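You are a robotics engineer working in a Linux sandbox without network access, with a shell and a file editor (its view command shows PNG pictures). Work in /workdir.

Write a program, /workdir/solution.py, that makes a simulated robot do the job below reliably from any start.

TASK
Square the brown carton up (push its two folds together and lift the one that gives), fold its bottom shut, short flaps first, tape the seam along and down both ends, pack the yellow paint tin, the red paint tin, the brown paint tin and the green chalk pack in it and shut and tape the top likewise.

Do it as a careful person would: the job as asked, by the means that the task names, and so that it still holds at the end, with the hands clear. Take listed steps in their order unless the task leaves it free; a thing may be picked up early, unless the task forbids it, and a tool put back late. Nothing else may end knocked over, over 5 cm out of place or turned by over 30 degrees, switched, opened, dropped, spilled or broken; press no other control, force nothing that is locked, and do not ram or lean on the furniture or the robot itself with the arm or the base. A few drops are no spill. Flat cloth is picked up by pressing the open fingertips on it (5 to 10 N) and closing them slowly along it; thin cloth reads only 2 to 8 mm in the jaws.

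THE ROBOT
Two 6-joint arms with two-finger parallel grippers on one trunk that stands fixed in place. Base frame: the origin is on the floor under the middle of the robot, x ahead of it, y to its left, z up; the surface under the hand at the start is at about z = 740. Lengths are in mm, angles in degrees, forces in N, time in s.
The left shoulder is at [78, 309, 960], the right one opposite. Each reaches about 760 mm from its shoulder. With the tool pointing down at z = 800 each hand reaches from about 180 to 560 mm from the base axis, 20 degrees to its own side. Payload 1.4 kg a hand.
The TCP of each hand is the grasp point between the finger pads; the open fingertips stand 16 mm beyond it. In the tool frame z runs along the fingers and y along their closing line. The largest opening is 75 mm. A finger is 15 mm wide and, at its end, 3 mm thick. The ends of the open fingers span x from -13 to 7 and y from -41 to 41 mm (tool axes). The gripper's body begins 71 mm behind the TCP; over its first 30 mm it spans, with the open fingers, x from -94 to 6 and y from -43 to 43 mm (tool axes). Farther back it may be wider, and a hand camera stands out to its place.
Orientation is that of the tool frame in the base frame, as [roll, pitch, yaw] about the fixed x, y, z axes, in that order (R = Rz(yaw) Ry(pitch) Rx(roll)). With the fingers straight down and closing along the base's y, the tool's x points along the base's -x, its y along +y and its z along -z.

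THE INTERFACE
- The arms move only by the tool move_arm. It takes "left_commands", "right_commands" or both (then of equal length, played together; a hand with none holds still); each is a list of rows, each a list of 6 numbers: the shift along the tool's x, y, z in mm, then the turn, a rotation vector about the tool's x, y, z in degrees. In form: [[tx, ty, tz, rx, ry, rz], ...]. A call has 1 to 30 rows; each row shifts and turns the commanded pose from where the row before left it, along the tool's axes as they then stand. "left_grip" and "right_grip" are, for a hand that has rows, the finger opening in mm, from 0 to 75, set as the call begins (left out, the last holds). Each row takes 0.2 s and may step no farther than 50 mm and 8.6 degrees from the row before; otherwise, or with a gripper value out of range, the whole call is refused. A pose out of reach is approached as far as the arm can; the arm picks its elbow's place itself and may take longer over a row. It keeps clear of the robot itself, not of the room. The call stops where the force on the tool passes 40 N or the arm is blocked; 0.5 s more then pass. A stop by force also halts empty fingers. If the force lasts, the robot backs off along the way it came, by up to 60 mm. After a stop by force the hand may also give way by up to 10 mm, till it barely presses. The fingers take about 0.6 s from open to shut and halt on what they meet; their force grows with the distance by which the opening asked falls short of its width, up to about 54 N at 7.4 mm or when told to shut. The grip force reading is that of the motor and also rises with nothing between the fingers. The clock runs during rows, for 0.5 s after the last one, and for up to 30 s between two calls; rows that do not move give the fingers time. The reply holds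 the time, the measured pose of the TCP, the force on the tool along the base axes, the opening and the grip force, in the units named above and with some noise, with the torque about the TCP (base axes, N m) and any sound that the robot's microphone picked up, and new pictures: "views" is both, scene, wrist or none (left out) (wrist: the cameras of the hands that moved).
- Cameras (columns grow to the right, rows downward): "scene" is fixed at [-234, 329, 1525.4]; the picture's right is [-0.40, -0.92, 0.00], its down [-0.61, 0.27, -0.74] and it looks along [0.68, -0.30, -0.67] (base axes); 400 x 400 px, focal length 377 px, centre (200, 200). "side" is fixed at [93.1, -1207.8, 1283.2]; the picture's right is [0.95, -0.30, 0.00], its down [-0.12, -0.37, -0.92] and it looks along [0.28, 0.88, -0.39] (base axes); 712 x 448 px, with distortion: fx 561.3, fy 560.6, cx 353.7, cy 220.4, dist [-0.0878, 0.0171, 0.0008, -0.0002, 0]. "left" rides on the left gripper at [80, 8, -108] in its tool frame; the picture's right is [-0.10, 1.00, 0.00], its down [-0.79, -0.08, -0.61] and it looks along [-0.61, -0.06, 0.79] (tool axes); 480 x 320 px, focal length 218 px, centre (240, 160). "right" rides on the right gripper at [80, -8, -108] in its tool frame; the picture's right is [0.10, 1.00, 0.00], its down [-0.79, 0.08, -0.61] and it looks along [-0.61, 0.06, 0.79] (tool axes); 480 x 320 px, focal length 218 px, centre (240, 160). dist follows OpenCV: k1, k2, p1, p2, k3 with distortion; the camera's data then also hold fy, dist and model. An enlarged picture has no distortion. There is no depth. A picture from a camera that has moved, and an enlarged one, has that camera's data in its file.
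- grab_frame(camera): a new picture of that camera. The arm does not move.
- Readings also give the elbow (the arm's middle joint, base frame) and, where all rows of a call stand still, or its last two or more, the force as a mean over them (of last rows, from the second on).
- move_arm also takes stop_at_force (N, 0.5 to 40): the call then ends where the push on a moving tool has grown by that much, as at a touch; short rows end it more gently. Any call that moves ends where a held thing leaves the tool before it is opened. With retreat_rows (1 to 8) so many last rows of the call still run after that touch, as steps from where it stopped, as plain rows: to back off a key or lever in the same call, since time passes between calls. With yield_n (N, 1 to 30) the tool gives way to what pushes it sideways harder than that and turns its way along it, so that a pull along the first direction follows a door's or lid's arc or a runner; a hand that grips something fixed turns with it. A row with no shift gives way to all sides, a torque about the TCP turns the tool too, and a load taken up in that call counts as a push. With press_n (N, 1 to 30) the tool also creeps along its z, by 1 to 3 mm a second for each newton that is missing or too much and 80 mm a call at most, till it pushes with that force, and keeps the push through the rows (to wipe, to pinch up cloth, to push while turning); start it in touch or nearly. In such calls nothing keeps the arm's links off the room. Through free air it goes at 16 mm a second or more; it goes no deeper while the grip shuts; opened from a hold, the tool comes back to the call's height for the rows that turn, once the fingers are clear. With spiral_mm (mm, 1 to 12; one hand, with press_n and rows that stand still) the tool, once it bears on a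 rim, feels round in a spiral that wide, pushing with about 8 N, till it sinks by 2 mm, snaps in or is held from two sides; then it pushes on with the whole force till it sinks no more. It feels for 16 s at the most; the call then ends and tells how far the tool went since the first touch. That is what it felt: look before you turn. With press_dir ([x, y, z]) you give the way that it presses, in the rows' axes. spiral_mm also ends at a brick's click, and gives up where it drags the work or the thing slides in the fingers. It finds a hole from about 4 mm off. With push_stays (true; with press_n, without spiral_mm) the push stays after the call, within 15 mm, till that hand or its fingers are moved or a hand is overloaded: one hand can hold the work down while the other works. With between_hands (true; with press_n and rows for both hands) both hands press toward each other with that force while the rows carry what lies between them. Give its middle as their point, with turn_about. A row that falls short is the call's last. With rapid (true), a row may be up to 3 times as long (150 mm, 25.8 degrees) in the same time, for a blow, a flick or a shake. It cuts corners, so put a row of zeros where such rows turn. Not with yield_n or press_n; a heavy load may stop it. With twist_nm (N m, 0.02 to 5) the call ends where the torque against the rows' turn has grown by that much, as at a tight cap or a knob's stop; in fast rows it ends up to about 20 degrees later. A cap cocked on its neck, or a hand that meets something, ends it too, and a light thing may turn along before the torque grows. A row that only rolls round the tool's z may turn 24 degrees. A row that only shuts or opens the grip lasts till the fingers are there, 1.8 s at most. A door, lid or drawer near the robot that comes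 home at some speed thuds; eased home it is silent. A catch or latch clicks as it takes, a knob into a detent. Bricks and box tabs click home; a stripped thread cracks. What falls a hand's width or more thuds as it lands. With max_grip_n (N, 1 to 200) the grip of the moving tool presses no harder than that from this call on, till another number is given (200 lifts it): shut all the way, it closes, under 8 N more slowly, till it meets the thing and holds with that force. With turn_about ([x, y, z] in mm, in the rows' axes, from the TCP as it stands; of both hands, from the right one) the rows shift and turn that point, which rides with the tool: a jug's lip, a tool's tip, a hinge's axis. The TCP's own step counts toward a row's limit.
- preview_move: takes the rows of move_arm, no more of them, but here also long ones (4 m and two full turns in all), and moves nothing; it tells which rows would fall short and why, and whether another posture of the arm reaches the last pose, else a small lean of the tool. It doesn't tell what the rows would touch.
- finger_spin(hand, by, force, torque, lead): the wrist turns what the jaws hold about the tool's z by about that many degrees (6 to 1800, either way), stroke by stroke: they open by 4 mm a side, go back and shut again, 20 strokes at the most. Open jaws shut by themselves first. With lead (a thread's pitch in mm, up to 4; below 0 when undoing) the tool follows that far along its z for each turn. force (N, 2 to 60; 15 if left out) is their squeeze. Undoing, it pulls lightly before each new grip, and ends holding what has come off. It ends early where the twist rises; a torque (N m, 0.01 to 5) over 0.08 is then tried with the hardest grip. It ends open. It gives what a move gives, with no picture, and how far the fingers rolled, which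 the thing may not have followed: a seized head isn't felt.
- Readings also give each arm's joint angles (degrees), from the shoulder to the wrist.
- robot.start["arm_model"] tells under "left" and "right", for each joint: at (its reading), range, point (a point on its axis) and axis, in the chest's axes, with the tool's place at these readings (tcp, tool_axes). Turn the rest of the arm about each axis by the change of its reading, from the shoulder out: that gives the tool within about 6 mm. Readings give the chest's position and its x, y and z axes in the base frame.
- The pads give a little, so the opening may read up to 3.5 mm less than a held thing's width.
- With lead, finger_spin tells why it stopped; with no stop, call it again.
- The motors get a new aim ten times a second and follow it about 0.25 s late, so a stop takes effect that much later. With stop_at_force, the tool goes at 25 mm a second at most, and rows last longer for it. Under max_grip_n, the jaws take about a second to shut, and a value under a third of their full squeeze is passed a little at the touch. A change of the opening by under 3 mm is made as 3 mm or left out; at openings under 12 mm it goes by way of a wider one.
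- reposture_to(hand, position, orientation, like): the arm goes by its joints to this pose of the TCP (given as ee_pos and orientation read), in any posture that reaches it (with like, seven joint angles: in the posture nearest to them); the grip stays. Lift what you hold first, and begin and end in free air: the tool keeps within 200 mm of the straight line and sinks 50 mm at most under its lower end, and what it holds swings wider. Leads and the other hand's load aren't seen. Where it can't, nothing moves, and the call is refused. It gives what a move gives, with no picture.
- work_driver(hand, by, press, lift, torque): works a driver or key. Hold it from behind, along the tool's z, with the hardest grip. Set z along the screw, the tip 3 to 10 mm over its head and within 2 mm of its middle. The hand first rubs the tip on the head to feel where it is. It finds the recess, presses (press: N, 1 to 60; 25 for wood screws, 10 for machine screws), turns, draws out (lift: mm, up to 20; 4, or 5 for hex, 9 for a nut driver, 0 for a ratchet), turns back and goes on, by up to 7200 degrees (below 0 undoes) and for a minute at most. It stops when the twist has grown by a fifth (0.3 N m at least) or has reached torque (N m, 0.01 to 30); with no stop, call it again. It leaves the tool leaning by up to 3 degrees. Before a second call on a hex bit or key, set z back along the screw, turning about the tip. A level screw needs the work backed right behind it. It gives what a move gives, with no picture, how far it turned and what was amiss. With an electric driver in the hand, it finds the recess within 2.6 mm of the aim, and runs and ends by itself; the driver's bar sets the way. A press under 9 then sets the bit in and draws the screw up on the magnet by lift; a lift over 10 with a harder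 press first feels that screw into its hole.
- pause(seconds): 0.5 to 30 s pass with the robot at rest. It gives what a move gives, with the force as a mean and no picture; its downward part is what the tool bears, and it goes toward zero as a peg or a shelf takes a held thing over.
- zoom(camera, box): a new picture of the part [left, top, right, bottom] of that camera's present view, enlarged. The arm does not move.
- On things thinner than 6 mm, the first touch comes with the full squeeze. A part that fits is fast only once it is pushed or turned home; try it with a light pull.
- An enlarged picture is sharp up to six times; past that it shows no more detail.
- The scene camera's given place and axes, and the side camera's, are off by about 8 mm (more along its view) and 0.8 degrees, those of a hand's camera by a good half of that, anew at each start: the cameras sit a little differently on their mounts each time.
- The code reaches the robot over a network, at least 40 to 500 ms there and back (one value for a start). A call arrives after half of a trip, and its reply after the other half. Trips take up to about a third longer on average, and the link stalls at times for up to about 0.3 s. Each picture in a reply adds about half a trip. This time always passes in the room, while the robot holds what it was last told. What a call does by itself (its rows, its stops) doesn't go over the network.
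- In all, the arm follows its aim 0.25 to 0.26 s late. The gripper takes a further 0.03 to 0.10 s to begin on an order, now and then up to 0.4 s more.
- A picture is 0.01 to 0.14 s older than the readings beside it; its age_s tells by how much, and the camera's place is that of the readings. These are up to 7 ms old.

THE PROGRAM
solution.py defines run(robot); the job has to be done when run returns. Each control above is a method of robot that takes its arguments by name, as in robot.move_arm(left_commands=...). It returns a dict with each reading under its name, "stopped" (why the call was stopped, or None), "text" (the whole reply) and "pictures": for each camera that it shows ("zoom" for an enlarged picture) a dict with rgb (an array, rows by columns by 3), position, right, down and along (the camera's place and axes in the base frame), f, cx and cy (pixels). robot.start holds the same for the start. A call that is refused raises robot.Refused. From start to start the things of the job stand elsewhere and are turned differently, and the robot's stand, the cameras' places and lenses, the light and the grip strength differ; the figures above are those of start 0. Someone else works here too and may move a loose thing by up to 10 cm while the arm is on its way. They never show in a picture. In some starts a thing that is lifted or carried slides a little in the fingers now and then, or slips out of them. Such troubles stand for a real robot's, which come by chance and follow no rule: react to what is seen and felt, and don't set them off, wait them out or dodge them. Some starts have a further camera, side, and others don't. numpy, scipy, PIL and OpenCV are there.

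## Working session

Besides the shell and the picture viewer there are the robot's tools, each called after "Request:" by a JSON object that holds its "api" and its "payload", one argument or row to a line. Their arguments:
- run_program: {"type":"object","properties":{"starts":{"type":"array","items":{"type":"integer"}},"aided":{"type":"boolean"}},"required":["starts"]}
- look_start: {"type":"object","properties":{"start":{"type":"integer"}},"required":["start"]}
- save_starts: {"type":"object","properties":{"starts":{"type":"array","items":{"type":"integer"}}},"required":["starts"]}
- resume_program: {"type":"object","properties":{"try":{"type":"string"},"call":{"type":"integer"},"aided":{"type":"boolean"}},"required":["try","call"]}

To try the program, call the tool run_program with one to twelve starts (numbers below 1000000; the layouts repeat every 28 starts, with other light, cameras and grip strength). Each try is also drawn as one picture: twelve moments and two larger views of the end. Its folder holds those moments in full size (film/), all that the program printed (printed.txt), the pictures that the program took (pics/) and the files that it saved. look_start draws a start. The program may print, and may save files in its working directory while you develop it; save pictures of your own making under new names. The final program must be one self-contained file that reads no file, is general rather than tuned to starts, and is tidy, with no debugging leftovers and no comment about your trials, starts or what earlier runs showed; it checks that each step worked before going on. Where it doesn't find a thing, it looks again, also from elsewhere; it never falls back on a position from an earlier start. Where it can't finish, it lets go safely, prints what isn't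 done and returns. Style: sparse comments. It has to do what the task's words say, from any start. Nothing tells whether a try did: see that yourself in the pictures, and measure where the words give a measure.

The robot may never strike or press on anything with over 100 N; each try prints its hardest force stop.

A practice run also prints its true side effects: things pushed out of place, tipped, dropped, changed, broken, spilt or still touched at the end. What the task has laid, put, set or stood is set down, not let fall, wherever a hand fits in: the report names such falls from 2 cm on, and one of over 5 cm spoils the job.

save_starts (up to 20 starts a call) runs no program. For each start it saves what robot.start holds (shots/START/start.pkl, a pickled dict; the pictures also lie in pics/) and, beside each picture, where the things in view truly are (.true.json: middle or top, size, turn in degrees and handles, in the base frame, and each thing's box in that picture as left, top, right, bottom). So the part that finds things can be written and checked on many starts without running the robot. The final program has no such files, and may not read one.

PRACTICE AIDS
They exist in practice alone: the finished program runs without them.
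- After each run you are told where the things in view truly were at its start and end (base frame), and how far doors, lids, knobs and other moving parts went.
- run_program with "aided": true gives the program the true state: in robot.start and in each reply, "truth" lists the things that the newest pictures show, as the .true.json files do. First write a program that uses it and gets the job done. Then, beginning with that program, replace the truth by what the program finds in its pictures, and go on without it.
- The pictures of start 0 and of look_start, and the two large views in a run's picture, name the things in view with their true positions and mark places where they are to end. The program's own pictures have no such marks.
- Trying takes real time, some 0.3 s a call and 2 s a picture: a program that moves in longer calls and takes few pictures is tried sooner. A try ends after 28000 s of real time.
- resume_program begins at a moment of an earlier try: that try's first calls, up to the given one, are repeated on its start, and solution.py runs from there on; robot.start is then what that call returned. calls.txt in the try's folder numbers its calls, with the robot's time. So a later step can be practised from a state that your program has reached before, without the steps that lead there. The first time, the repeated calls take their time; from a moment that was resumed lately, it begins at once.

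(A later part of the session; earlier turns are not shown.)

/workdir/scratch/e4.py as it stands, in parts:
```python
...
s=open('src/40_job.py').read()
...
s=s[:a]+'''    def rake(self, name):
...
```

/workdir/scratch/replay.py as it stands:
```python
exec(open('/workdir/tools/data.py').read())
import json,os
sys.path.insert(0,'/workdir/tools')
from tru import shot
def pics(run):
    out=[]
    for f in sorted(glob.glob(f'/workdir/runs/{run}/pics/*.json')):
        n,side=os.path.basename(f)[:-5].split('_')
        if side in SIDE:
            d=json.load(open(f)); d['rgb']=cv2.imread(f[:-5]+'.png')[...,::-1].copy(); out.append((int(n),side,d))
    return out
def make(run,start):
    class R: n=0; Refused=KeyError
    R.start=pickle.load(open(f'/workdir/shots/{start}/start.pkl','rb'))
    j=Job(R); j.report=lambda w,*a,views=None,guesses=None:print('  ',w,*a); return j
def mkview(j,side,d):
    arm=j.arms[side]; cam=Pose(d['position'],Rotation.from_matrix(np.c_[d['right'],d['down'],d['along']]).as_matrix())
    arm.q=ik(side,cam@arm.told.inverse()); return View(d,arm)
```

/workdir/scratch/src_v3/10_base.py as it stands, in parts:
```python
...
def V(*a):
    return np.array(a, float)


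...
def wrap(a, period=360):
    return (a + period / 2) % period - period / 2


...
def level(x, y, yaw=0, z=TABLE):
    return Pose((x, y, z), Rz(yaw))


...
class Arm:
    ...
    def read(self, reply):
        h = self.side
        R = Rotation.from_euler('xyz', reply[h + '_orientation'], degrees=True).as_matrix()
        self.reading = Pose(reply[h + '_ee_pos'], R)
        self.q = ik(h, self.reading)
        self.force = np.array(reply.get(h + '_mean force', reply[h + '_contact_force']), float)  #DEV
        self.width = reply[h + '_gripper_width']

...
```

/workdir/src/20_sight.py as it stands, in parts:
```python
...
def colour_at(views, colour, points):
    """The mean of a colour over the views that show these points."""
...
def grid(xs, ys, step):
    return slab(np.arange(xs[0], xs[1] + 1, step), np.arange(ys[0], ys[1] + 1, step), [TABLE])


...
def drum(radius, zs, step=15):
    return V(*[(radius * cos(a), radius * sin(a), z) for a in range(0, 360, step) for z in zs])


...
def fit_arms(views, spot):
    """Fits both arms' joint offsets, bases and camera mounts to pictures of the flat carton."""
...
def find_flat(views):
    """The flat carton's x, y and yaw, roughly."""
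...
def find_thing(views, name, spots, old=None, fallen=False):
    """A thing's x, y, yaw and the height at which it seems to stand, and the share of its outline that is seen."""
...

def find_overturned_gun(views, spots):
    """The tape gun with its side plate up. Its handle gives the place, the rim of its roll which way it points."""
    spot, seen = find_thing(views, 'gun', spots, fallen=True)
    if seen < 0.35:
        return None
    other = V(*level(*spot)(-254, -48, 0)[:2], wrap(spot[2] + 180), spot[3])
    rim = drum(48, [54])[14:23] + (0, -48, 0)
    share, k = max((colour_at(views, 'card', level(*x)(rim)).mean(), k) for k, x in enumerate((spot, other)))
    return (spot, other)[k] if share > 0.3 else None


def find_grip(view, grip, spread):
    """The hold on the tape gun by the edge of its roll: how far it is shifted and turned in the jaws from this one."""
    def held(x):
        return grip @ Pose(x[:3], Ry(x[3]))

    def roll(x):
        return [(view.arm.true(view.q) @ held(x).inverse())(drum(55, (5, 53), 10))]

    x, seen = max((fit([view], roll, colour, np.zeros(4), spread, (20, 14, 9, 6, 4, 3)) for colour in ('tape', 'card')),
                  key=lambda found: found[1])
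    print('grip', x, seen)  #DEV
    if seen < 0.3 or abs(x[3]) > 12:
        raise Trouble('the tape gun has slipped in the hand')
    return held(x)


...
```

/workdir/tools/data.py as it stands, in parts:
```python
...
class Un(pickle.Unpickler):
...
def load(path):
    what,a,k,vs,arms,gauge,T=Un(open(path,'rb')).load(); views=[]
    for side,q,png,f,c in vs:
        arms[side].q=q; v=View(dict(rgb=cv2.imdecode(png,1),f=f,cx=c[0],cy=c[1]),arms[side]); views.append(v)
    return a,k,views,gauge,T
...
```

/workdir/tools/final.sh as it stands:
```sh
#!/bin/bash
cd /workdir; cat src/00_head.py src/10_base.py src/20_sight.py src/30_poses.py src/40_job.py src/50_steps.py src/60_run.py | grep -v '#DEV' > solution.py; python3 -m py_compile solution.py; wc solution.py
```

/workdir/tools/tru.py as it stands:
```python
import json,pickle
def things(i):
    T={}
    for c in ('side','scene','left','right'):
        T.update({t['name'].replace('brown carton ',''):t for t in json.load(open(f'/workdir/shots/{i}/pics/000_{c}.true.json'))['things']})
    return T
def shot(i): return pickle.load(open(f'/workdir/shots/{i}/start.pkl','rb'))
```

View /workdir/scratch/a.png

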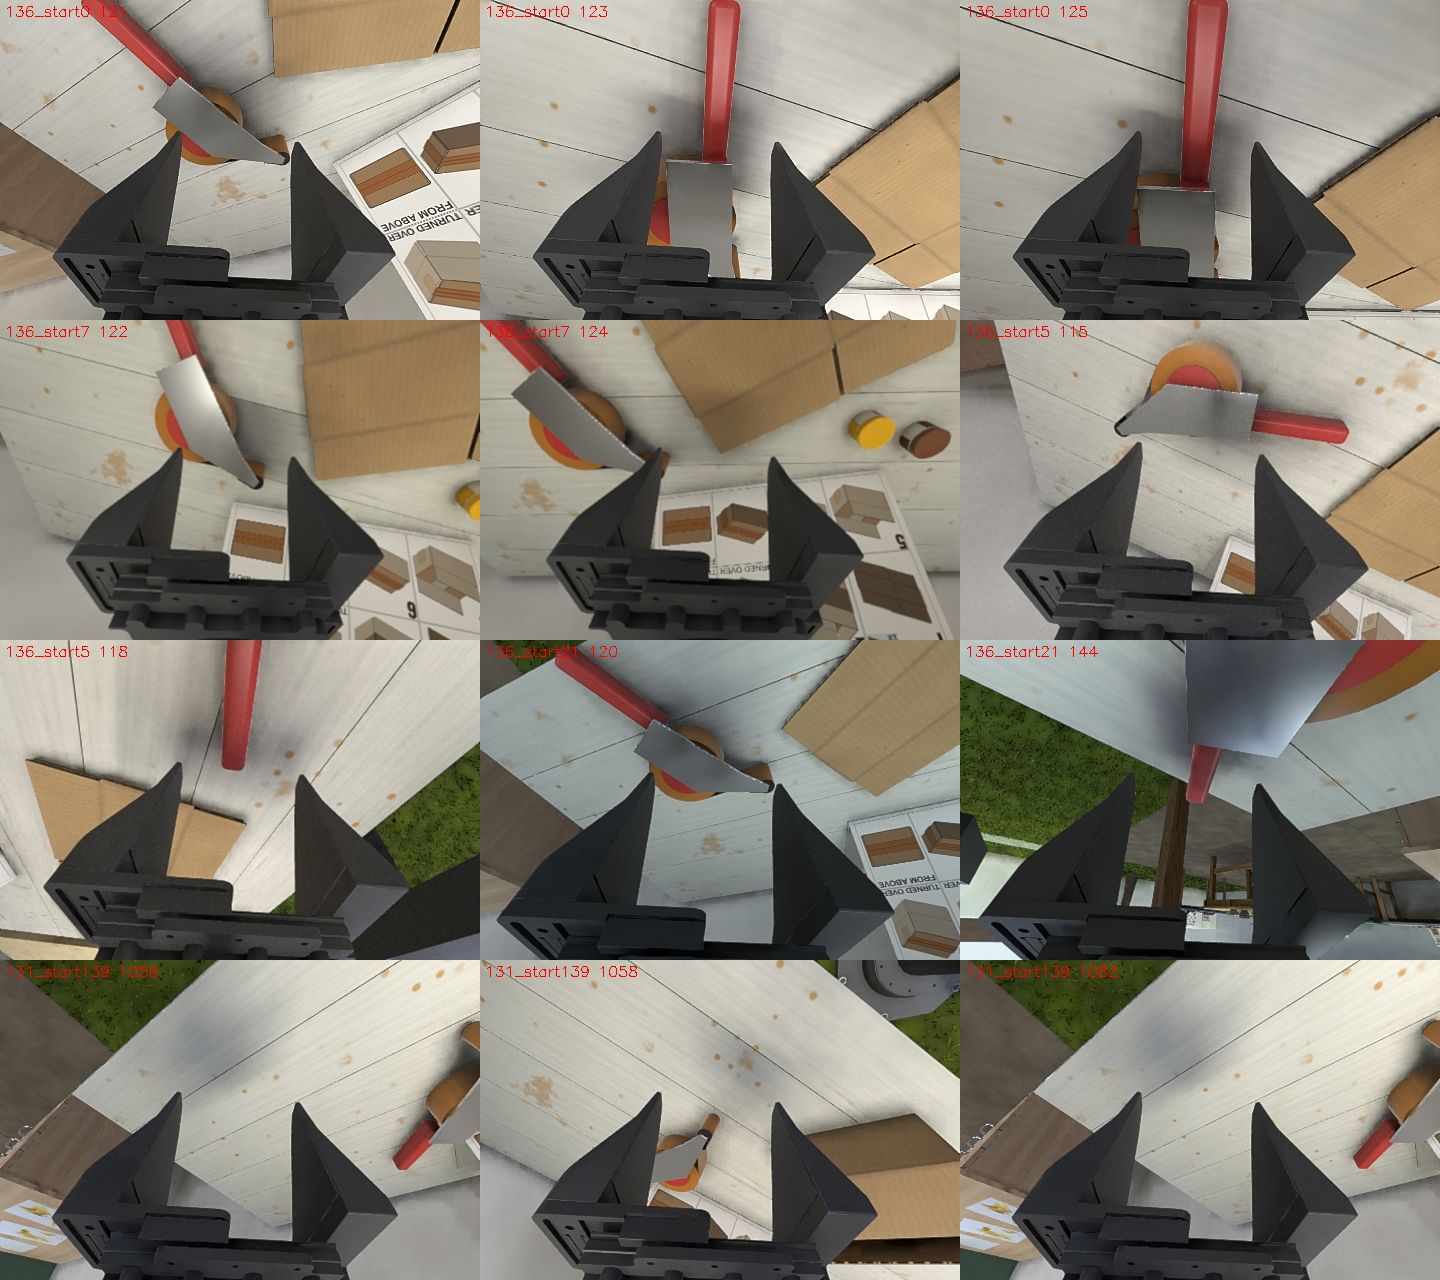

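```bash
cd /workdir; cat > scratch/g2.py <<'E'
exec(open('/workdir/scratch/replay.py').read())
from multiprocessing import Pool
def job(case):
    run,start,sets=case; out=[]
    j=make(run,0 if start!=139 else 139) if not os.path.exists(f'/workdir/shots/{start}/start.pkl') else make(run,start)
    P=pics(run)
    if start==139: j.__dict__.update(Un(open('/workdir/scratch/j139.pkl','rb')).load())
    else:
        vs=[mkview(j,s,d) for n,s,d in P if 0<n<50]
        flat=find_flat(vs[:6]); out.append(fit_arms(vs,flat))
    for ns in sets:
        v=[mkview(j,s,d) for n,s,d in P if n in ns]
        sp=grid((250,820),(-750,100),10); s,seen=find_thing(v,'gun',sp,fallen=True)
        if s is None: out.append((run,ns,None)); continue
        o=V(*level(*s)(-254,-48,0)[:2],wrap(s[2]+180),s[3]); rim=drum(48,[54])[14:23]+(0,-48,0)
        hub=drum(28,[54])[15:22]+(0,-48,0)
        f=lambda c,p:[round(float(colour_at(v,c,level(*x)(p)).mean()),2) for x in (s,o)]
        hubness=round(float(colour_at(v,'red',level(*s)(drum(22,[55],90))).mean()),2)
        out.append((run,ns,s.round(),o.round(),round(seen,2),'card',f('card',rim),'tape',f('tape',rim),'red',f('red',hub)))
    return out
C=[('136_start0',0,[(121,),(121,123),(231,)]),('136_start7',7,[(122,),(122,124),(122,124,126),(200,)]),('136_start5',5,[(115,),(115,118)]),('136_start21',21,[(120,),(120,122),(168,)]),('131_start139',139,[(1056,),(1056,1058),(1056,1058,1060),(1056,1058,1060,1062,1064),(1082,),(1082,1084)])]
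with Pool(5) as p:
    for o in p.map(job,C):
        for x in o: print(*x)
E
time python scratch/g2.py; ls shots | tr '\n' ' '
```

```text
[ 369.5 -266.8 -108.9] 0.9840236686390532
136_start0 (121,) [ 438. -534.   14.  739.] [ 203. -641. -166.  739.] 0.88 card [0.67, 0.0] tape [0.66, 0.0] red [0.89, 0.0]
136_start0 (121, 123) [ 429. -538.   15.  732.] [ 196. -650. -165.  732.] 0.91 card [0.51, 0.0] tape [0.44, 0.0] red [0.86, 0.0]
136_start0 (231,) [ 436. -550.   14.  738.] [ 201. -657. -166.  738.] 0.91 card [0.0, 0.0] tape [0.0, 0.0] red [0.0, 0.0]
[ 326.5 -242.   -63.6] 0.9484396200814111
136_start7 (122,) [ 283. -626. -155.  740.] [ 492. -474.   25.  740.] 0.37 card [0.0, 0.11] tape [0.0, 0.11] red [0.0, 0.0]
136_start7 (122, 124) [ 455. -457.   37.  738.] [ 282. -649. -143.  738.] 0.24 card [0.13, 0.0] tape [0.12, 0.0] red [0.0, 0.0]
136_start7 (122, 124, 126) [ 253. -659. -149.  732.] [ 447. -487.   31.  732.] 0.68 card [0.0, 0.39] tape [0.0, 0.34] red [0.0, 0.61]
136_start7 (200,) [ 382. -528.   48.  740.] [ 248. -749. -132.  740.] 0.83 card [0.96, 0.0] tape [0.81, 0.0] red [0.64, 0.0]
[526.9 -19.7 -91.2] 0.985792349726776
136_start5 (115,) [ 517. -438.  -75.  740.] [ 403. -206.  105.  740.] 0.76 card [0.78, 0.88] tape [0.55, 0.0] red [0.85, 0.0]
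136_start5 (115, 118) [ 526. -449.  -75.  730.] [ 413. -216.  105.  730.] 0.82 card [1.0, 0.78] tape [0.99, 0.0] red [1.0, 0.0]
[ 498.2 -188.3  -53.5] 0.9656601539372409
136_start21 (120,) [ 261. -665. -153.  740.] [ 465. -506.   27.  740.] 0.86 card [0.0, 0.41] tape [0.0, 0.39] red [0.0, 0.67]
136_start21 (120, 122) [ 267. -673. -150.  734.] [ 464. -505.   30.  734.] 0.88 card [0.0, 0.34] tape [0.0, 0.33] red [0.0, 0.79]
136_start21 (168,) [ 491. -509.   69.  740.] [ 444. -764. -111.  740.] 0.85 card [0.77, 0.0] tape [0.69, 0.0] red [0.5, 0.0]
131_start139 (1056,) [ 617. -322.  143.  739.] [ 848. -439.  -37.  739.] 0.77 card [0.0, 0.0] tape [0.0, 0.0] red [0.0, 0.0]
131_start139 (1056, 1058) [ 617. -322.  143.  739.] [ 848. -439.  -37.  739.] 0.77 card [0.4, 0.0] tape [0.32, 0.0] red [0.51, 0.0]
131_start139 (1056, 1058, 1060) [ 617. -322.  143.  739.] [ 848. -439.  -37.  739.] 0.77 card [0.41, 0.0] tape [0.32, 0.0] red [0.51, 0.0]
131_start139 (1056, 1058, 1060, 1062, 1064) [ 609. -343.  150.  741.] [ 853. -429.  -30.  741.] 0.78 card [0.48, 0.0] tape [0.37, 0.0] red [0.0, 0.0]
131_start139 (1082,) [ 605. -345.  151.  741.] [ 850. -427.  -29.  741.] 0.93 card [0.0, 0.0] tape [0.0, 0.0] red [0.0, 0.0]
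131_start139 (1082, 1084) [ 605. -345.  151.  741.] [ 850. -427.  -29.  741.] 0.93 card [0.47, 0.0] tape [0.26, 0.0] red [0.0, 0.0]
0 1 10 11 112 115 12 13 131 139 14 15 154 16 17 18 19 2 20 21 22 23 24 25 26 27 28 29 3 30 31 4 5 6 7 8 9 
real	0m9.714s
user	0m18.233s
sys	0m0.648s
```

```bash
cd /workdir; python - <<'E'
p='src/20_sight.py'; s=open(p).read()
a=s.index('def find_overturned_gun'); b=s.index('def find_grip')
s=s[:a]+'''def find_overturned_gun(views, spots):
    """The tape gun with its side plate up. Its handle gives the place, its roll and hub which way it points."""
    spot, seen = find_thing(views, 'gun', spots, fallen=True)
    if seen < 0.35:
        return None
    ways = spot, V(*level(*spot)(-254, -48, 0)[:2], wrap(spot[2] + 180), spot[3])
    shares = [sum(colour_at(views, colour, level(*way)(drum(radius, [54])[14:23] + (0, -48, 0))).mean()
                  for colour, radius in (('tape', 48), ('red', 28))) for way in ways]
    return ways[np.argmax(shares)] if np.ptp(shares) > 0.2 else None


'''+s[b:]
open(p,'w').write(s)
E
sed -i "s/out.append((run,ns,s.round().*/out.append((run,ns,find_overturned_gun(v,sp)))/" scratch/g2.py; python scratch/g2.py; tools/final.sh; python scratch/unused.py; awk 'length>120' solution.py | head; grep -n "print\|DEV\|report" solution.py
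```

```text
[ 369.5 -266.8 -108.9] 0.9840236686390532
136_start0 (121,) [ 438.2 -533.9   13.8  739.1]
136_start0 (121, 123) [ 429.1 -538.3   14.9  732.4]
136_start0 (231,) None
[ 326.5 -242.   -63.6] 0.9484396200814111
136_start7 (122,) None
136_start7 (122, 124) None
136_start7 (122, 124, 126) [ 446.6 -487.1   30.8  731.8]
136_start7 (200,) [ 381.7 -527.8   48.1  739.9]
[526.9 -19.7 -91.2] 0.985792349726776
136_start5 (115,) [ 517.  -437.6  -74.6  740.2]
136_start5 (115, 118) [ 526.1 -448.9  -74.8  730.2]
[ 498.2 -188.3  -53.5] 0.9656601539372409
136_start21 (120,) [ 464.6 -505.8   27.4  739.6]
136_start21 (120, 122) [ 463.5 -505.1   29.7  734.4]
136_start21 (168,) [ 490.8 -509.3   69.   739.9]
131_start139 (1056,) None
131_start139 (1056, 1058) [ 617.3 -322.1  142.5  738.9]
131_start139 (1056, 1058, 1060) [ 617.3 -322.1  142.5  738.9]
131_start139 (1056, 1058, 1060, 1062, 1064) [ 609.4 -342.7  149.8  741.2]
131_start139 (1082,) None
131_start139 (1082, 1084) [ 605.3 -344.8  150.8  741.2]
  2123  12496 101265 solution.py
unused globals []
unused methods []
unread attrs set()
self attrs never set {'x', 'y', 'shear', 'yaw', 'lower', 'upper'}
2121:            print(f'Stopped: {trouble}. Not done: {"; ".join(left)}.')
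2123:    print('The carton is packed and taped shut.')
```

```bash
cd /workdir; sed -n 200,345p src/40_job.py | grep -v '#DEV'; sed -n 60,85p src/50_steps.py;  sed -n 255,290p src/50_steps.py; sed -n 380,431p src/50_steps.py; cat src/60_run.py
```

```text
                self.rest(side)
            carton, seen = max((find_carton(self.views, guess) for guess in guesses), key=lambda found: found[1])
            if seen > 0.75:
                break
        if seen < 0.5:
            raise Trouble('the carton is not to be made out')
        self.note_carton(carton)
        return carton

    def reach(self, side, name, spot, grip):
        """The margins of a grip on a thing at this spot."""
        pose = level(*spot) @ grip
        for pose in (pose, pose @ Pose((0, 0, -65)), pose.moved(0, 0, 50)):
            yield self.room(name, **{side: (pose, OPEN)})
        balls = self.arms[side].balls(self.arms[side].joints(level(*spot) @ grip), OPEN[-len(PALM):])
        yield height(balls) / 2
        yield self.blocks['carton'].gap(balls) / 2

    def pick(self, side, name, choose):
        """Lifts a thing by the grip that choose gives, if it gives one. It is looked at again from close by."""
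        for _ in range(6):
            grip = choose()
            if grip is None:
                return False
            above = level(*self.spots[name]) @ grip @ Pose((0, 0, -65))
            self.travel(side, above, 75, ignore=[name], rest=2)
            if self.still_there(side, name):
                self.move(**{side: level(*self.spots[name]) @ grip @ Pose((0, 0, -30))}, step=15, rest=2)
                if self.still_there(side, name) and self.lift(side, name, grip):
                    return True
            self.move(**{side: above, side + '_grip': 75})
            self.locate(name)
        raise Trouble(f'the {GOODS.get(name, "tape gun")} can not be picked up')

    def still_there(self, side, name):
        old, fallen, views = self.spots[name], self.fallen[name], [self.snap(side)]
        spot, seen = find_thing(views, name, around(old, 20, 5), old, fallen)
        if seen < 0.35 or np.hypot(*spot[:2] - old[:2]) > 20 or abs(spot[2] - old[2]) > 25:
            return False
        in_doubt = name in TINS and fallen is None and seen < 0.8
        if in_doubt and find_thing(views, name, around(old, 20, 5), fallen=True)[1] > seen + 0.1:
            return False
        self.note(name, spot, fallen)
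        return True

    def lift(self, side, name, grip):
        arm, pose = self.arms[side], level(*self.spots[name]) @ grip
        self.move(**{side: pose @ Pose((0, 0, -14))}, step=10)
        self.settle(side, within=1)
        self.move(**{side: pose}, step=7)
        self.grip(side, 0)
        if self.holds(side, name):
            if grip is TAPING:
                grip = find_grip(self.snap(side), grip, (6, 3, 6, 0.001))
            else:
                grip = grip.moved(0, 0, arm.pose.p[2] - pose.p[2])
            arm.held, self.grips[side] = balls_of(name, grip), (name, grip)
            arm.load = (GUN_WEIGHT, grip.inverse()(GUN_MIDDLE)) if name == 'gun' else None
            with suppress(Trouble):
                self.move(**{side: [pose.moved(0, 0, 15), pose.moved(0, 0, 48)]}, step=12)
            if self.holds(side, name):
                del self.blocks[name]
                return True
        on_edge = name == 'green' and abs(arm.width - SIZES[name][2]) < 6
        self.empty(side)
        self.grip(side, 75)
        if on_edge:  # pushed by its top, it falls flat again
            self.move(**{side: [pose.moved(0, 0, 22), pose.moved(0, 0, 22) @ Pose((0, 55, 0))]}, step=12)
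        return False

    def holds(self, side, name):
        return abs(self.arms[side].width - SIZES[name][1]) < 7

    def empty(self, side):
        arm = self.arms[side]
        if arm.load:
            arm.bias = np.zeros(6)
        arm.load, arm.held = None, NOTHING
        self.grips.pop(side, None)

    def carry_low(self, side, goal):
        """Carries a thing straight and just over the others, where that way is clear."""
        arm, gap = self.arms[side], self.gap(side)
        start = Pose(arm.aim.p, arm.aim.R)
        for rise in (0, 25):
            way = [start.toward(goal, t).moved(0, 0, rise) for t in np.linspace(0, 1, 25)]
            postures = V(*map(arm.joints, way))
            if np.abs(np.diff(postures, axis=0)).max() < 12 and all(slack(q) > 1 and gap(q) > 18 for q in postures):
                return self.move(**{side: [way[0], way[-1], goal]}, step=22)
        self.travel(side, goal)

    def put(self, side, spot):
        name, grip = self.grips[side]
        pose = level(*spot) @ grip
        self.carry_low(side, pose.moved(0, 0, 48))
        self.move(**{side: pose.moved(0, 0, 10)}, step=15)
        self.settle(side, within=1)
        self.move(**{side: pose}, step=4)
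        self.empty(side)
        self.note(name, spot)
        self.move(**{side: pose})
        self.grip(side, 75)
        self.move(**{side: [pose @ Pose((0, 0, -30)), pose.moved(0, 0, 30) @ Pose((0, 0, -50))]}, rest=2)
        if not self.still_there(side, name):
            self.locate(name)

    def let_go(self):
        """Stops pushing, puts back what the hands hold, frees them and takes them out of the way."""
        with suppress(Trouble):
            self.move(self.left.pose, self.right.pose)
        for side, arm in self.arms.items():
            name = self.grips.get(side, [None])[0]
            with suppress(Trouble):
                if name is None or not self.holds(side, name):
                    self.empty(side)
                    self.grip(side, min(arm.width + 12, 75))
                for room in (25, 0, 0):
                    if self.gap(side)(arm.q) < room:
                        self.move(**{side: (arm.aim @ Pose((0, 0, -40))).moved(0, 0, 30)}, step=12)
                if side not in self.grips or arm.adrift:
                    self.rest(side)
        for side, (name, _) in list(self.grips.items()):
            self.put(side, self.spots[name])
        self.rest()

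    def best_grip(self, name):
        """The left hand's most comfortable grip on one of the goods, and its margin."""
        spot = self.spots[name]
        if self.fallen[name]:
            grips = (Pose((0, 0, 25), hand(*x)) for x in ((0, -10), (180, 45), *product((0, 180), (10, 25, 40))))
            return best_of(grips, lambda grip: [3, *self.reach('left', name, spot, grip)])
        bearing = atan(spot[1] - 300, spot[0] - 60) - spot[2]
        centre, steps, counts = (bearing, 20), (15, 5), (4, 7)
        if name == 'green':
            centre, steps, counts = (bearing - wrap(bearing, 180), 20), (10, 5), (1, 7)
        x, margin = nearest(lambda x: self.reach('left', name, spot, carrying(name, *x)), centre, steps, counts)
        return carrying(name, *x), margin

    def packing_grip(self, name, spot):
        headings = (0, 180) if name == 'green' else V(0, -20, 20, -40, 40) - spot[2]
        return best_of((packing(name, heading) for heading in headings),
        self.park_gun()
        self.clear_table()
        self.bring(self.squaring_room, SQUARING_SPOT)
        self.calibrate(self.glances(), self.carton.spot, 9)

    def park_gun(self):
        """Has the tape gun lie out of the way, turned so that it can be taken for taping."""
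        def spot(x):
            return V(*place(V(*x[:2], 0), Rz(x[2]), TAPING.p).p[:2], x[2])

        def margins(spot):
            yield (self.on_table([spot])[0] - 30) / 3
            yield self.clearance(block_of('gun', spot), 'gun') / 2
            for grip in (TAPING, carrying('gun', 0, 25)):
                yield from self.reach('right', 'gun', spot, grip)

        x, margin = nearest(lambda x: margins(spot(x)), (340, -630, 50), (20, 30, 6), (7, 5, 3))
        here = self.spots['gun'][:3]
        if self.fallen['gun'] or np.hypot(*(here - spot(x))[:2]) > 70 or min(margins(here)) < min(2, margin - 3):
            self.shift_gun(spot(x))

    def return_gun(self):
        if self.gun_home:
            posture, grip = self.gun_home
            home = self.right.true(posture) @ grip.inverse()
            spot = V(*home.p[:2], atan(home.R[1, 0], home.R[0, 0]))
    def taping_room(self, carton):
        gun = np.vstack([hand_balls(20), balls_of('gun', TAPING)])
        first, second = (on_both_long_flaps(carton, 3), hand_balls(45)), (beside_seam(carton, 4), SHUT)
        for distance, lean, out in ((-TAPE_END, 0, 25), (-110, 0, 0), (-35, 0, 0), (82, 52, 0), (125, 58, 0),
                                    (TAPE_END, 58, 0), (TAPE_END, 40, 25), (TAPE_END, 28, 25)):
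            point, normal, _ = track(distance)
            yield self.room('gun', apart=22, left=first if distance < 0 else second,
                            right=(rolling(carton.rim, point + out * normal, lean), gun))
        yield self.room(left=(on_both_long_flaps(carton, 80), OPEN))

    def tape(self):
        self.park_gun()
        carton = self.bring(self.taping_room, TAPING_SPOT)
        if not self.pick('right', 'gun', lambda: None if self.fallen['gun'] else TAPING):
            raise Trouble('the tape gun lies overturned')
        self.run_tape(carton)
        self.rest('left')
        self.put('right', self.spots['gun'])
        carton = self.look()
        views = self.views + self.view('right', carton.rim(103, 0, -25), carton.yaw + 135, 200, 45)
        self.rest()
        shown = list(tape_shown(views, carton.rim))
        self.report('tape', shown, carton, views=views)  #DEV
        if min(carton.upper) < 80 or any(share < 0.7 for share in shown if share is not None):
            raise Trouble('the tape does not lie along the seam and down both ends')

    def run_tape(self, carton):
        roller = Roller(self, carton.rim)
        self.travel('right', roller.pose(-TAPE_END, 0, 0, 29))
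        self.settle('right')
        roller.grip = find_grip(self.snap('right'), roller.grip, (3, 1, 1, 10))
        self.grips['right'] = 'gun', roller.grip
        if min(slack(self.right.joints(roller.pose(d, gun_lean(d), 0))) for d in (-TAPE_END, -120, TAPE_END)) < -2.5:
            raise Trouble('the tape gun has slipped too far in the hand')
        self.travel('left', on_both_long_flaps(carton, 80), 75)
        self.settle('left')
            self.park(name)
        else:
            raise Trouble(f'the {GOODS[name]} can not be taken for packing')
        floor = SIZES[name][2] + 5
        self.travel('left', in_slot(carton, name, 16, 225))
        self.move(left=[in_slot(carton, name, *at) for at in ((16, 185), (0, 150), (0, floor + 50))], step=15)
        self.settle('left')
        self.move(left=[in_slot(carton, name, 0, floor + z) for z in (16, 0)], step=6)
        self.report('packed', name, self.left.pose.p - self.left.aim.p, self.left.width)  #DEV
        self.empty('left')
        self.grip('left', self.left.width + 10)
        self.move(left=[in_slot(carton, name, *at) for at in ((0, 140), (11, 205))], step=20)

    def shows_inside(self, name):
        """Looks into the carton from above each slot in turn, till a thing's colour shows there."""
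        spots = level(*self.carton.spot)(slab(range(-80, 81, 5), range(-50, 51, 5), [SIZES[name][2] + 7]))
        for slot in sorted(SLOTS, key=lambda other: other != name):
            self.travel('left', in_slot(self.carton, slot, 16, 225), 75, rest=2)
            views = [self.snap('left')]
            shown = colour_at(views, name, spots[:, None] + drum(9, [0], 60)).mean(1).max()
            self.report('inside', name, self.carton, shown, views=views)  #DEV
            if shown > (0.65 if name == 'brown' else 0.3):
                return True
        return False

    def do(self, step):
        """Runs a step; after a mishap, lets go, looks and runs it again from where things stand."""
        for left in (3, 2, 1, 0):
            try:
                if left < 3 and self.carton:
                    self.look()
                return step()
            except Exception:
                self.report('TROUBLE', repr(sys.exc_info()[1]))  #DEV
                with suppress(Exception):
                    self.let_go()
                if not left:
                    raise

    def steps(self):
        return [('make room', self.make_room),
                ('square the carton up', self.square),
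                ('stand it on its top', self.stand_up),
                ("fold the bottom's short flaps", self.fold_short_flaps),
                ("fold the bottom's long flaps", self.fold_long_flaps),
                ('tape the bottom', self.tape),
                ('turn the carton over', self.turn_over),
                *[(f'pack the {GOODS[name]}', partial(self.pack, name)) for name in GOODS],
                ("fold the top's short flaps", self.fold_short_flaps),
                ("fold the top's long flaps", self.fold_long_flaps),
                ('tape the top', self.tape),
                ('put the tape gun back', self.return_gun)]


def run(robot):
    job = Job(robot)
    steps = job.steps()
    for i, (_, step) in enumerate(steps):
        try:
            job.do(step)
        except Exception as trouble:
            left = [name for name, _ in steps[i:]]
            if step != job.return_gun:
                with suppress(Exception):
                    job.do(job.return_gun)
                    left.pop()
            print(f'Stopped: {trouble}. Not done: {"; ".join(left)}.')
            return
    print('The carton is packed and taped shut.')
```

```bash
cd /workdir; cp solution.py scratch/final_v4.py; rm -rf scratch/src_v4; cp -r src scratch/src_v4; df -h /workdir | tail -1
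```

```text
/dev/vda        252G   26G   56G  32% /
```

Request:
{"api": "run_program", "payload": {
  "starts": [139,154,160,161,162,163,164,165,166,167,168,169]
}}

```text
start 139: the program ran to its end; ended at 2318 s after 1106 calls; force stops 0; side effects: none; picture: runs/137_start139/film.png
truly, at the start (base frame, mm): brown carton middle [452.0, -174.0, 742.0], turned -66.0 degrees; yellow paint tin middle [460.0, 284.0, 759.0], turned -92.0 degrees; brown carton inside top [411.0, -193.0, 813.0], turned -66.0 degrees; red paint tin middle [390.0, -5.0, 759.0], turned -99.0 degrees; brown paint tin middle [444.0, 182.0, 759.0], turned -39.0 degrees; green chalk pack middle [536.0, 22.0, 753.0], turned -137.0 degrees; brown carton left bottom flap middle [365.0, -181.0, 748.0], turned to 0.0 degrees (shut 90.0, open 0.0); brown carton front bottom flap middle [373.0, -210.0, 742.0], turned to 0.0 degrees (shut 90.0, open 0.0); brown carton left wall middle [440.0, -147.0, 748.0], turned to 2.0 degrees (shut 90.0, open 0.0); brown carton left top flap middle [515.0, -113.0, 748.0], turned to 0.0 degrees (shut 90.0, open 0.0); brown carton back bottom flap middle [430.0, -337.0, 751.0], turned to 0.0 degrees (shut 90.0, open 0.0); brown carton front top flap middle [531.0, -139.0, 742.0], turned to 0.0 degrees (shut 90.0, open 0.0); brown carton back wall middle [509.0, -302.0, 751.0], turned to 178.0 degrees (shut 90.0, open 0.0); brown carton right bottom flap middle [446.0, -363.0, 744.0], turned to -0.0 degrees (shut 90.0, open 0.0); brown carton right wall middle [522.0, -330.0, 744.0], turned to 2.0 degrees (shut 90.0, open 0.0); brown carton back top flap middle [588.0, -267.0, 751.0], turned to 0.0 degrees (shut 90.0, open 0.0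)
truly, at the end (base frame, mm): brown carton middle [514.0, 2.0, 792.0], turned -29.0 degrees; yellow paint tin middle [497.0, -117.0, 766.0], turned -52.0 degrees; brown carton inside top [479.0, -61.0, 748.0], turned -29.0 degrees; red paint tin middle [467.0, -13.0, 766.0], turned -131.0 degrees; brown paint tin middle [537.0, -49.0, 766.0], turned -141.0 degrees; green chalk pack middle [435.0, -72.0, 760.0], turned -119.0 degrees; red tape gun middle [529.0, -522.0, 769.0], turned 32.0 degrees; brown carton back wall middle [451.0, -127.0, 792.0], turned to 92.8 degrees (shut 90.0, open 0.0); brown carton back top flap middle [468.0, -96.0, 843.0], turned to 90.1 degrees (shut 90.0, open 0.0); brown carton right top flap middle [540.0, -96.0, 839.0], turned to 89.9 degrees (shut 90.0, open 0.0); brown carton left top flap middle [425.0, -29.0, 839.0], turned to 89.9 degrees (shut 90.0, open 0.0)
truly, parts that move: brown carton left bottom flap turns from 90 (shut) to 0 (open) degrees: 0 at the start, 0 to 136.6 on the way, 89.7 at the end; brown carton front bottom flap turns from 90 (shut) to 0 (open) degrees: 0 at the start, -0.9 to 90.4 on the way, 90 at the end; brown carton left wall turns from 90 (shut) to 0 (open) degrees: 2 at the start, 2 to 135 on the way, 87.2 at the end; brown carton left top flap turns from 90 (shut) to 0 (open) degrees: 0 at the start, 0 to 137.9 on the way, 89.9 at the end; brown carton back bottom flap turns from 90 (shut) to 0 (open) degrees: 0 at the start, -20.3 to 90.3 on the way, 90 at the end; brown carton front top flap turns from 90 (shut) to 0 (open) degrees: 0 at the start, -0.8 to 90.3 on the way, 90.2 at the end; brown carton back wall turns from 90 (shut) to 0 (open) degrees: 178 at the start, 45 to 178 on the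 way, 92.8 at the end; brown carton right bottom flap turns from 90 (shut) to 0 (open) degrees: -0 at the start, -0 to 134.2 on the way, 89.7 at the end
The carton is packed and taped shut.

start 154: the program ran to its end; ended at 2348 s after 1088 calls; force stops 0; side effects: none; picture: runs/137_start154/film.png
truly, at the start (base frame, mm): brown carton middle [445.0, -75.0, 742.0], turned -68.0 degrees; yellow paint tin middle [555.0, 319.0, 759.0], turned -62.0 degrees; brown carton inside top [403.0, -92.0, 813.0], turned -68.0 degrees; red paint tin middle [398.0, 211.0, 759.0], turned -160.0 degrees; brown paint tin middle [506.0, 186.0, 759.0], turned -164.0 degrees; green chalk pack middle [656.0, 103.0, 753.0], turned 73.0 degrees; brown carton left bottom flap middle [357.0, -78.0, 748.0], turned to 0.0 degrees (shut 90.0, open 0.0); brown carton front bottom flap middle [365.0, -107.0, 742.0], turned to 0.0 degrees (shut 90.0, open 0.0); brown carton left wall middle [434.0, -47.0, 748.0], turned to 2.0 degrees (shut 90.0, open 0.0); brown carton back bottom flap middle [416.0, -237.0, 751.0], turned to 0.0 degrees (shut 90.0, open 0.0); brown carton right bottom flap middle [431.0, -264.0, 744.0], turned to -0.0 degrees (shut 90.0, open 0.0); brown carton back wall middle [497.0, -205.0, 751.0], turned to 178.0 degrees (shut 90.0, open 0.0); brown carton left top flap middle [510.0, -17.0, 748.0], turned to 0.0 degrees (shut 90.0, open 0.0); brown carton front top flap middle [525.0, -43.0, 742.0], turned to 0.0 degrees (shut 90.0, open 0.0); brown carton right wall middle [508.0, -233.0, 744.0], turned to 2.0 degrees (shut 90.0, open 0.0); brown carton back top flap middle [577.0, -173.0, 751.0], turned to 0.0 degrees (shut 90.0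, open 0.0)
truly, at the end (base frame, mm): brown carton middle [520.0, 1.0, 792.0], turned -26.0 degrees; yellow paint tin middle [514.0, -119.0, 766.0], turned -30.0 degrees; brown carton inside top [489.0, -63.0, 748.0], turned -26.0 degrees; red paint tin middle [485.0, -15.0, 766.0], turned 140.0 degrees; brown paint tin middle [548.0, -46.0, 766.0], turned 95.0 degrees; green chalk pack middle [447.0, -78.0, 760.0], turned 64.0 degrees; red tape gun middle [534.0, -486.0, 769.0], turned 9.0 degrees; brown carton back wall middle [463.0, -130.0, 792.0], turned to 92.8 degrees (shut 90.0, open 0.0); brown carton back top flap middle [479.0, -98.0, 843.0], turned to 90.1 degrees (shut 90.0, open 0.0); brown carton left top flap middle [433.0, -34.0, 839.0], turned to 90.0 degrees (shut 90.0, open 0.0); brown carton right top flap middle [551.0, -95.0, 839.0], turned to 90.0 degrees (shut 90.0, open 0.0)
truly, parts that move: brown carton left bottom flap turns from 90 (shut) to 0 (open) degrees: 0 at the start, 0 to 150.2 on the way, 89.7 at the end; brown carton front bottom flap turns from 90 (shut) to 0 (open) degrees: 0 at the start, -1.4 to 90.3 on the way, 90 at the end; brown carton left wall turns from 90 (shut) to 0 (open) degrees: 2 at the start, 2 to 135 on the way, 87.2 at the end; brown carton back bottom flap turns from 90 (shut) to 0 (open) degrees: 0 at the start, -18.1 to 90.3 on the way, 90 at the end; brown carton right bottom flap turns from 90 (shut) to 0 (open) degrees: -0 at the start, -0 to 133.1 on the way, 89.7 at the end; brown carton back wall turns from 90 (shut) to 0 (open) degrees: 178 at the start, 45 to 178 on the way, 92.8 at the end; brown carton left top flap turns from 90 (shut) to 0 (open) degrees: 0 at the start, 0 to 149.2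 on the way, 90 at the end; brown carton front top flap turns from 90 (shut) to 0 (open) degrees: 0 at the start, -0.2 to 90.3 on the way, 90.3 at the end
The carton is packed and taped shut.

start 160: the program ran to its end; ended at 2362 s after 1118 calls; force stops 0; side effects: none; picture: runs/137_start160/film.png
truly, at the start (base frame, mm): brown carton middle [429.0, -110.0, 742.0], turned 10.0 degrees; yellow paint tin middle [593.0, 124.0, 759.0], turned -49.0 degrees; brown carton inside top [436.0, -154.0, 813.0], turned 10.0 degrees; red paint tin middle [365.0, 180.0, 759.0], turned -156.0 degrees; brown paint tin middle [584.0, 248.0, 759.0], turned -100.0 degrees; green chalk pack middle [308.0, 79.0, 753.0], turned -107.0 degrees; brown carton left wall middle [399.0, -115.0, 748.0], turned to 2.0 degrees (shut 90.0, open 0.0); brown carton left top flap middle [386.0, -34.0, 748.0], turned to 0.0 degrees (shut 90.0, open 0.0); brown carton left bottom flap middle [413.0, -196.0, 748.0], turned to 0.0 degrees (shut 90.0, open 0.0); brown carton front top flap middle [415.0, -25.0, 742.0], turned to 0.0 degrees (shut 90.0, open 0.0); brown carton front bottom flap middle [443.0, -195.0, 742.0], turned to 0.0 degrees (shut 90.0, open 0.0); brown carton back wall middle [567.0, -87.0, 751.0], turned to 178.0 degrees (shut 90.0, open 0.0); brown carton back top flap middle [553.0, -2.0, 751.0], turned to 0.0 degrees (shut 90.0, open 0.0); brown carton back bottom flap middle [581.0, -172.0, 751.0], turned to 0.0 degrees (shut 90.0, open 0.0); brown carton right top flap middle [583.0, 0.0, 744.0], turned to -0.0 degrees (shut 90.0, open 0.0)
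truly, at the end (base frame, mm): brown carton middle [523.0, -2.0, 792.0], turned -27.0 degrees; yellow paint tin middle [509.0, -119.0, 766.0], turned 101.0 degrees; brown carton inside top [490.0, -66.0, 748.0], turned -27.0 degrees; red paint tin middle [489.0, -19.0, 765.0], turned 107.0 degrees; brown paint tin middle [548.0, -46.0, 766.0], turned 120.0 degrees; green chalk pack middle [446.0, -78.0, 760.0], turned -117.0 degrees; red tape gun middle [435.0, -538.0, 769.0], turned 20.0 degrees; brown carton back wall middle [463.0, -132.0, 792.0], turned to 92.8 degrees (shut 90.0, open 0.0); brown carton back top flap middle [480.0, -101.0, 843.0], turned to 90.1 degrees (shut 90.0, open 0.0); brown carton left top flap middle [435.0, -35.0, 839.0], turned to 90.0 degrees (shut 90.0, open 0.0); brown carton right top flap middle [551.0, -99.0, 839.0], turned to 90.0 degrees (shut 90.0, open 0.0)
truly, parts that move: brown carton left wall turns from 90 (shut) to 0 (open) degrees: 2 at the start, 2 to 135 on the way, 87.2 at the end; brown carton left top flap turns from 90 (shut) to 0 (open) degrees: 0 at the start, 0 to 156.1 on the way, 90 at the end; brown carton left bottom flap turns from 90 (shut) to 0 (open) degrees: 0 at the start, 0 to 138.3 on the way, 89.7 at the end; brown carton front top flap turns from 90 (shut) to 0 (open) degrees: 0 at the start, -0.5 to 90.3 on the way, 90.3 at the end; brown carton front bottom flap turns from 90 (shut) to 0 (open) degrees: 0 at the start, -1 to 90.3 on the way, 90 at the end; brown carton back wall turns from 90 (shut) to 0 (open) degrees: 178 at the start, 45 to 178 on the way, 92.8 at the end; brown carton back top flap turns from 90 (shut) to 0 (open) degrees: 0 at the start, -1 to 90.3 on the way, 90.1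 at the end; brown carton back bottom flap turns from 90 (shut) to 0 (open) degrees: 0 at the start, -19.7 to 90.3 on the way, 90 at the end
The carton is packed and taped shut.

start 161: the program ran to its end; ended at 2194 s after 1123 calls; force stops 0; side effects: none; picture: runs/137_start161/film.png
truly, at the start (base frame, mm): brown carton middle [471.0, -133.0, 742.0], turned -54.0 degrees; yellow paint tin middle [691.0, 28.0, 759.0], turned 111.0 degrees; brown carton inside top [435.0, -159.0, 813.0], turned -54.0 degrees; red paint tin middle [446.0, 88.0, 759.0], turned -7.0 degrees; brown paint tin middle [544.0, 158.0, 759.0], turned 18.0 degrees; green chalk pack middle [543.0, 246.0, 753.0], turned -28.0 degrees; brown carton left bottom flap middle [386.0, -157.0, 748.0], turned to 0.0 degrees (shut 90.0, open 0.0); brown carton front bottom flap middle [401.0, -184.0, 742.0], turned to 0.0 degrees (shut 90.0, open 0.0); brown carton left wall middle [453.0, -108.0, 748.0], turned to 2.0 degrees (shut 90.0, open 0.0); brown carton back bottom flap middle [483.0, -297.0, 751.0], turned to 0.0 degrees (shut 90.0, open 0.0); brown carton left top flap middle [520.0, -60.0, 748.0], turned to 0.0 degrees (shut 90.0, open 0.0); brown carton right bottom flap middle [504.0, -319.0, 744.0], turned to -0.0 degrees (shut 90.0, open 0.0); brown carton front top flap middle [540.0, -82.0, 742.0], turned to 0.0 degrees (shut 90.0, open 0.0); brown carton back wall middle [553.0, -246.0, 751.0], turned to 178.0 degrees (shut 90.0, open 0.0); brown carton back top flap middle [623.0, -195.0, 751.0], turned to 0.0 degrees (shut 90.0, open 0.0); brown carton right top flap middle [637.0, -222.0, 744.0], turned to -0.0 degrees (shut 90.0, open 0.0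)
truly, at the end (base frame, mm): brown carton middle [531.0, 4.0, 792.0], turned -26.0 degrees; yellow paint tin middle [508.0, -114.0, 766.0], turned -172.0 degrees; brown carton inside top [499.0, -60.0, 748.0], turned -26.0 degrees; red paint tin middle [483.0, -11.0, 766.0], turned -56.0 degrees; brown paint tin middle [552.0, -42.0, 766.0], turned -40.0 degrees; green chalk pack middle [455.0, -74.0, 760.0], turned 64.0 degrees; brown carton back wall middle [473.0, -127.0, 792.0], turned to 92.8 degrees (shut 90.0, open 0.0); brown carton back top flap middle [489.0, -95.0, 843.0], turned to 90.1 degrees (shut 90.0, open 0.0); red tape gun middle [586.0, -447.0, 769.0], turned 6.0 degrees; brown carton left top flap middle [443.0, -31.0, 839.0], turned to 90.0 degrees (shut 90.0, open 0.0); brown carton right top flap middle [560.0, -92.0, 839.0], turned to 90.0 degrees (shut 90.0, open 0.0)
truly, parts that move: brown carton left bottom flap turns from 90 (shut) to 0 (open) degrees: 0 at the start, 0 to 135.6 on the way, 89.7 at the end; brown carton front bottom flap turns from 90 (shut) to 0 (open) degrees: 0 at the start, -0.9 to 90.4 on the way, 90 at the end; brown carton left wall turns from 90 (shut) to 0 (open) degrees: 2 at the start, 2 to 135 on the way, 87.2 at the end; brown carton back bottom flap turns from 90 (shut) to 0 (open) degrees: 0 at the start, -19.5 to 90.3 on the way, 90 at the end; brown carton left top flap turns from 90 (shut) to 0 (open) degrees: 0 at the start, 0 to 137.9 on the way, 90 at the end; brown carton right bottom flap turns from 90 (shut) to 0 (open) degrees: -0 at the start, -0 to 131.6 on the way, 89.7 at the end; brown carton front top flap turns from 90 (shut) to 0 (open) degrees: 0 at the start, 0 to 90.3 on the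 way, 90.3 at the end; brown carton back wall turns from 90 (shut) to 0 (open) degrees: 178 at the start, 45 to 178 on the way, 92.8 at the end
The carton is packed and taped shut.

start 162: the program ran to its end; ended at 2030 s after 1143 calls; force stops 0; side effects: none; picture: runs/137_start162/film.png
truly, at the start (base frame, mm): brown carton middle [431.0, -86.0, 742.0], turned -89.0 degrees; yellow paint tin middle [446.0, 144.0, 759.0], turned 32.0 degrees; brown carton inside top [387.0, -87.0, 813.0], turned -89.0 degrees; red paint tin middle [575.0, 233.0, 759.0], turned -71.0 degrees; brown paint tin middle [301.0, 122.0, 759.0], turned 94.0 degrees; green chalk pack middle [640.0, 99.0, 753.0], turned -87.0 degrees; brown carton left bottom flap middle [348.0, -58.0, 748.0], turned to 0.0 degrees (shut 90.0, open 0.0); brown carton front bottom flap middle [345.0, -88.0, 742.0], turned to 0.0 degrees (shut 90.0, open 0.0); brown carton left wall middle [431.0, -56.0, 748.0], turned to 2.0 degrees (shut 90.0, open 0.0); brown carton back bottom flap middle [348.0, -228.0, 751.0], turned to 0.0 degrees (shut 90.0, open 0.0); brown carton right bottom flap middle [352.0, -258.0, 744.0], turned to -0.0 degrees (shut 90.0, open 0.0); brown carton back wall middle [434.0, -226.0, 751.0], turned to 178.0 degrees (shut 90.0, open 0.0); brown carton right wall middle [435.0, -256.0, 744.0], turned to 2.0 degrees (shut 90.0, open 0.0); brown carton left top flap middle [513.0, -55.0, 748.0], turned to 0.0 degrees (shut 90.0, open 0.0); brown carton front top flap middle [518.0, -85.0, 742.0], turned to 0.0 degrees (shut 90.0, open 0.0); brown carton back top flap middle [520.0, -224.0, 751.0], turned to 0.0 degrees (shut 90.0, open 0.0)
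truly, at the end (base frame, mm): brown carton middle [526.0, 5.0, 792.0], turned -28.0 degrees; yellow paint tin middle [508.0, -114.0, 766.0], turned 117.0 degrees; brown carton inside top [492.0, -59.0, 748.0], turned -28.0 degrees; red paint tin middle [478.0, -8.0, 766.0], turned 125.0 degrees; brown paint tin middle [547.0, -43.0, 766.0], turned 85.0 degrees; green chalk pack middle [445.0, -70.0, 760.0], turned 62.0 degrees; red tape gun middle [432.0, -500.0, 769.0], turned -11.0 degrees; brown carton back wall middle [465.0, -126.0, 792.0], turned to 92.8 degrees (shut 90.0, open 0.0); brown carton back top flap middle [481.0, -94.0, 843.0], turned to 90.1 degrees (shut 90.0, open 0.0); brown carton right top flap middle [553.0, -93.0, 839.0], turned to 90.0 degrees (shut 90.0, open 0.0); brown carton left top flap middle [437.0, -28.0, 839.0], turned to 90.0 degrees (shut 90.0, open 0.0)
truly, parts that move: brown carton left bottom flap turns from 90 (shut) to 0 (open) degrees: 0 at the start, 0 to 138.1 on the way, 89.7 at the end; brown carton front bottom flap turns from 90 (shut) to 0 (open) degrees: 0 at the start, -2.7 to 90.4 on the way, 90 at the end; brown carton left wall turns from 90 (shut) to 0 (open) degrees: 2 at the start, 2 to 135 on the way, 87.2 at the end; brown carton back bottom flap turns from 90 (shut) to 0 (open) degrees: 0 at the start, -19.3 to 90.3 on the way, 90 at the end; brown carton right bottom flap turns from 90 (shut) to 0 (open) degrees: -0 at the start, -0 to 135.5 on the way, 89.7 at the end; brown carton back wall turns from 90 (shut) to 0 (open) degrees: 178 at the start, 45 to 178 on the way, 92.8 at the end; brown carton right wall turns from 90 (shut) to 0 (open) degrees: 2 at the start, 2 to 135 on the way, 87.2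 at the end; brown carton left top flap turns from 90 (shut) to 0 (open) degrees: 0 at the start, 0 to 137.8 on the way, 90 at the end
The carton is packed and taped shut.

start 163: the program ran to its end; ended at 2214 s after 1126 calls; force stops 0; side effects: none; picture: runs/137_start163/film.png
truly, at the start (base frame, mm): brown carton middle [453.0, -166.0, 742.0], turned -38.0 degrees; yellow paint tin middle [502.0, 21.0, 759.0], turned -177.0 degrees; brown carton inside top [425.0, -201.0, 813.0], turned -38.0 degrees; red paint tin middle [367.0, 17.0, 759.0], turned 145.0 degrees; brown paint tin middle [456.0, 95.0, 759.0], turned -21.0 degrees; green chalk pack middle [573.0, 146.0, 753.0], turned -127.0 degrees; brown carton left bottom flap middle [378.0, -213.0, 748.0], turned to 0.0 degrees (shut 90.0, open 0.0); brown carton left wall middle [429.0, -148.0, 748.0], turned to 2.0 degrees (shut 90.0, open 0.0); brown carton front bottom flap middle [400.0, -234.0, 742.0], turned to 0.0 degrees (shut 90.0, open 0.0); brown carton left top flap middle [479.0, -82.0, 748.0], turned to 0.0 degrees (shut 90.0, open 0.0); brown carton front top flap middle [505.0, -98.0, 742.0], turned to 0.0 degrees (shut 90.0, open 0.0); brown carton back bottom flap middle [511.0, -320.0, 751.0], turned to 0.0 degrees (shut 90.0, open 0.0); brown carton back wall middle [563.0, -252.0, 751.0], turned to 178.0 degrees (shut 90.0, open 0.0); folded painting shirt middle [530.0, 793.0, 771.0], turned -89.0 degrees; brown carton back top flap middle [616.0, -183.0, 751.0], turned to 0.0 degrees (shut 90.0, open 0.0); folded painting shirt middle [534.0, 786.0, 750.0], turned -91.0 degrees
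truly, at the end (base frame, mm): brown carton middle [525.0, 3.0, 792.0], turned -27.0 degrees; yellow paint tin middle [512.0, -116.0, 766.0], turned -60.0 degrees; brown carton inside top [493.0, -61.0, 748.0], turned -27.0 degrees; red paint tin middle [478.0, -10.0, 766.0], turned 111.0 degrees; brown paint tin middle [550.0, -42.0, 766.0], turned -105.0 degrees; green chalk pack middle [450.0, -75.0, 760.0], turned -117.0 degrees; red tape gun middle [541.0, -462.0, 769.0], turned -10.0 degrees; brown carton back wall middle [467.0, -128.0, 792.0], turned to 92.8 degrees (shut 90.0, open 0.0); brown carton back top flap middle [483.0, -96.0, 843.0], turned to 90.1 degrees (shut 90.0, open 0.0); brown carton left top flap middle [438.0, -31.0, 839.0], turned to 90.0 degrees (shut 90.0, open 0.0); brown carton right top flap middle [555.0, -93.0, 839.0], turned to 90.0 degrees (shut 90.0, open 0.0)
truly, parts that move: brown carton left bottom flap turns from 90 (shut) to 0 (open) degrees: 0 at the start, 0 to 153.2 on the way, 89.7 at the end; brown carton left wall turns from 90 (shut) to 0 (open) degrees: 2 at the start, 2 to 135 on the way, 87.2 at the end; brown carton front bottom flap turns from 90 (shut) to 0 (open) degrees: 0 at the start, -0.9 to 90.4 on the way, 90 at the end; brown carton left top flap turns from 90 (shut) to 0 (open) degrees: 0 at the start, 0 to 137.8 on the way, 90 at the end; brown carton front top flap turns from 90 (shut) to 0 (open) degrees: 0 at the start, 0 to 90.3 on the way, 90.3 at the end; brown carton back bottom flap turns from 90 (shut) to 0 (open) degrees: 0 at the start, -20.5 to 90.3 on the way, 90 at the end; brown carton back wall turns from 90 (shut) to 0 (open) degrees: 178 at the start, 45 to 178 on the way, 92.8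 at the end; brown carton back top flap turns from 90 (shut) to 0 (open) degrees: 0 at the start, -0.8 to 90.4 on the way, 90.1 at the end
The carton is packed and taped shut.

start 164: the program ran to its end; ended at 2203 s after 1085 calls; force stops 0; side effects: none; picture: runs/137_start164/film.png
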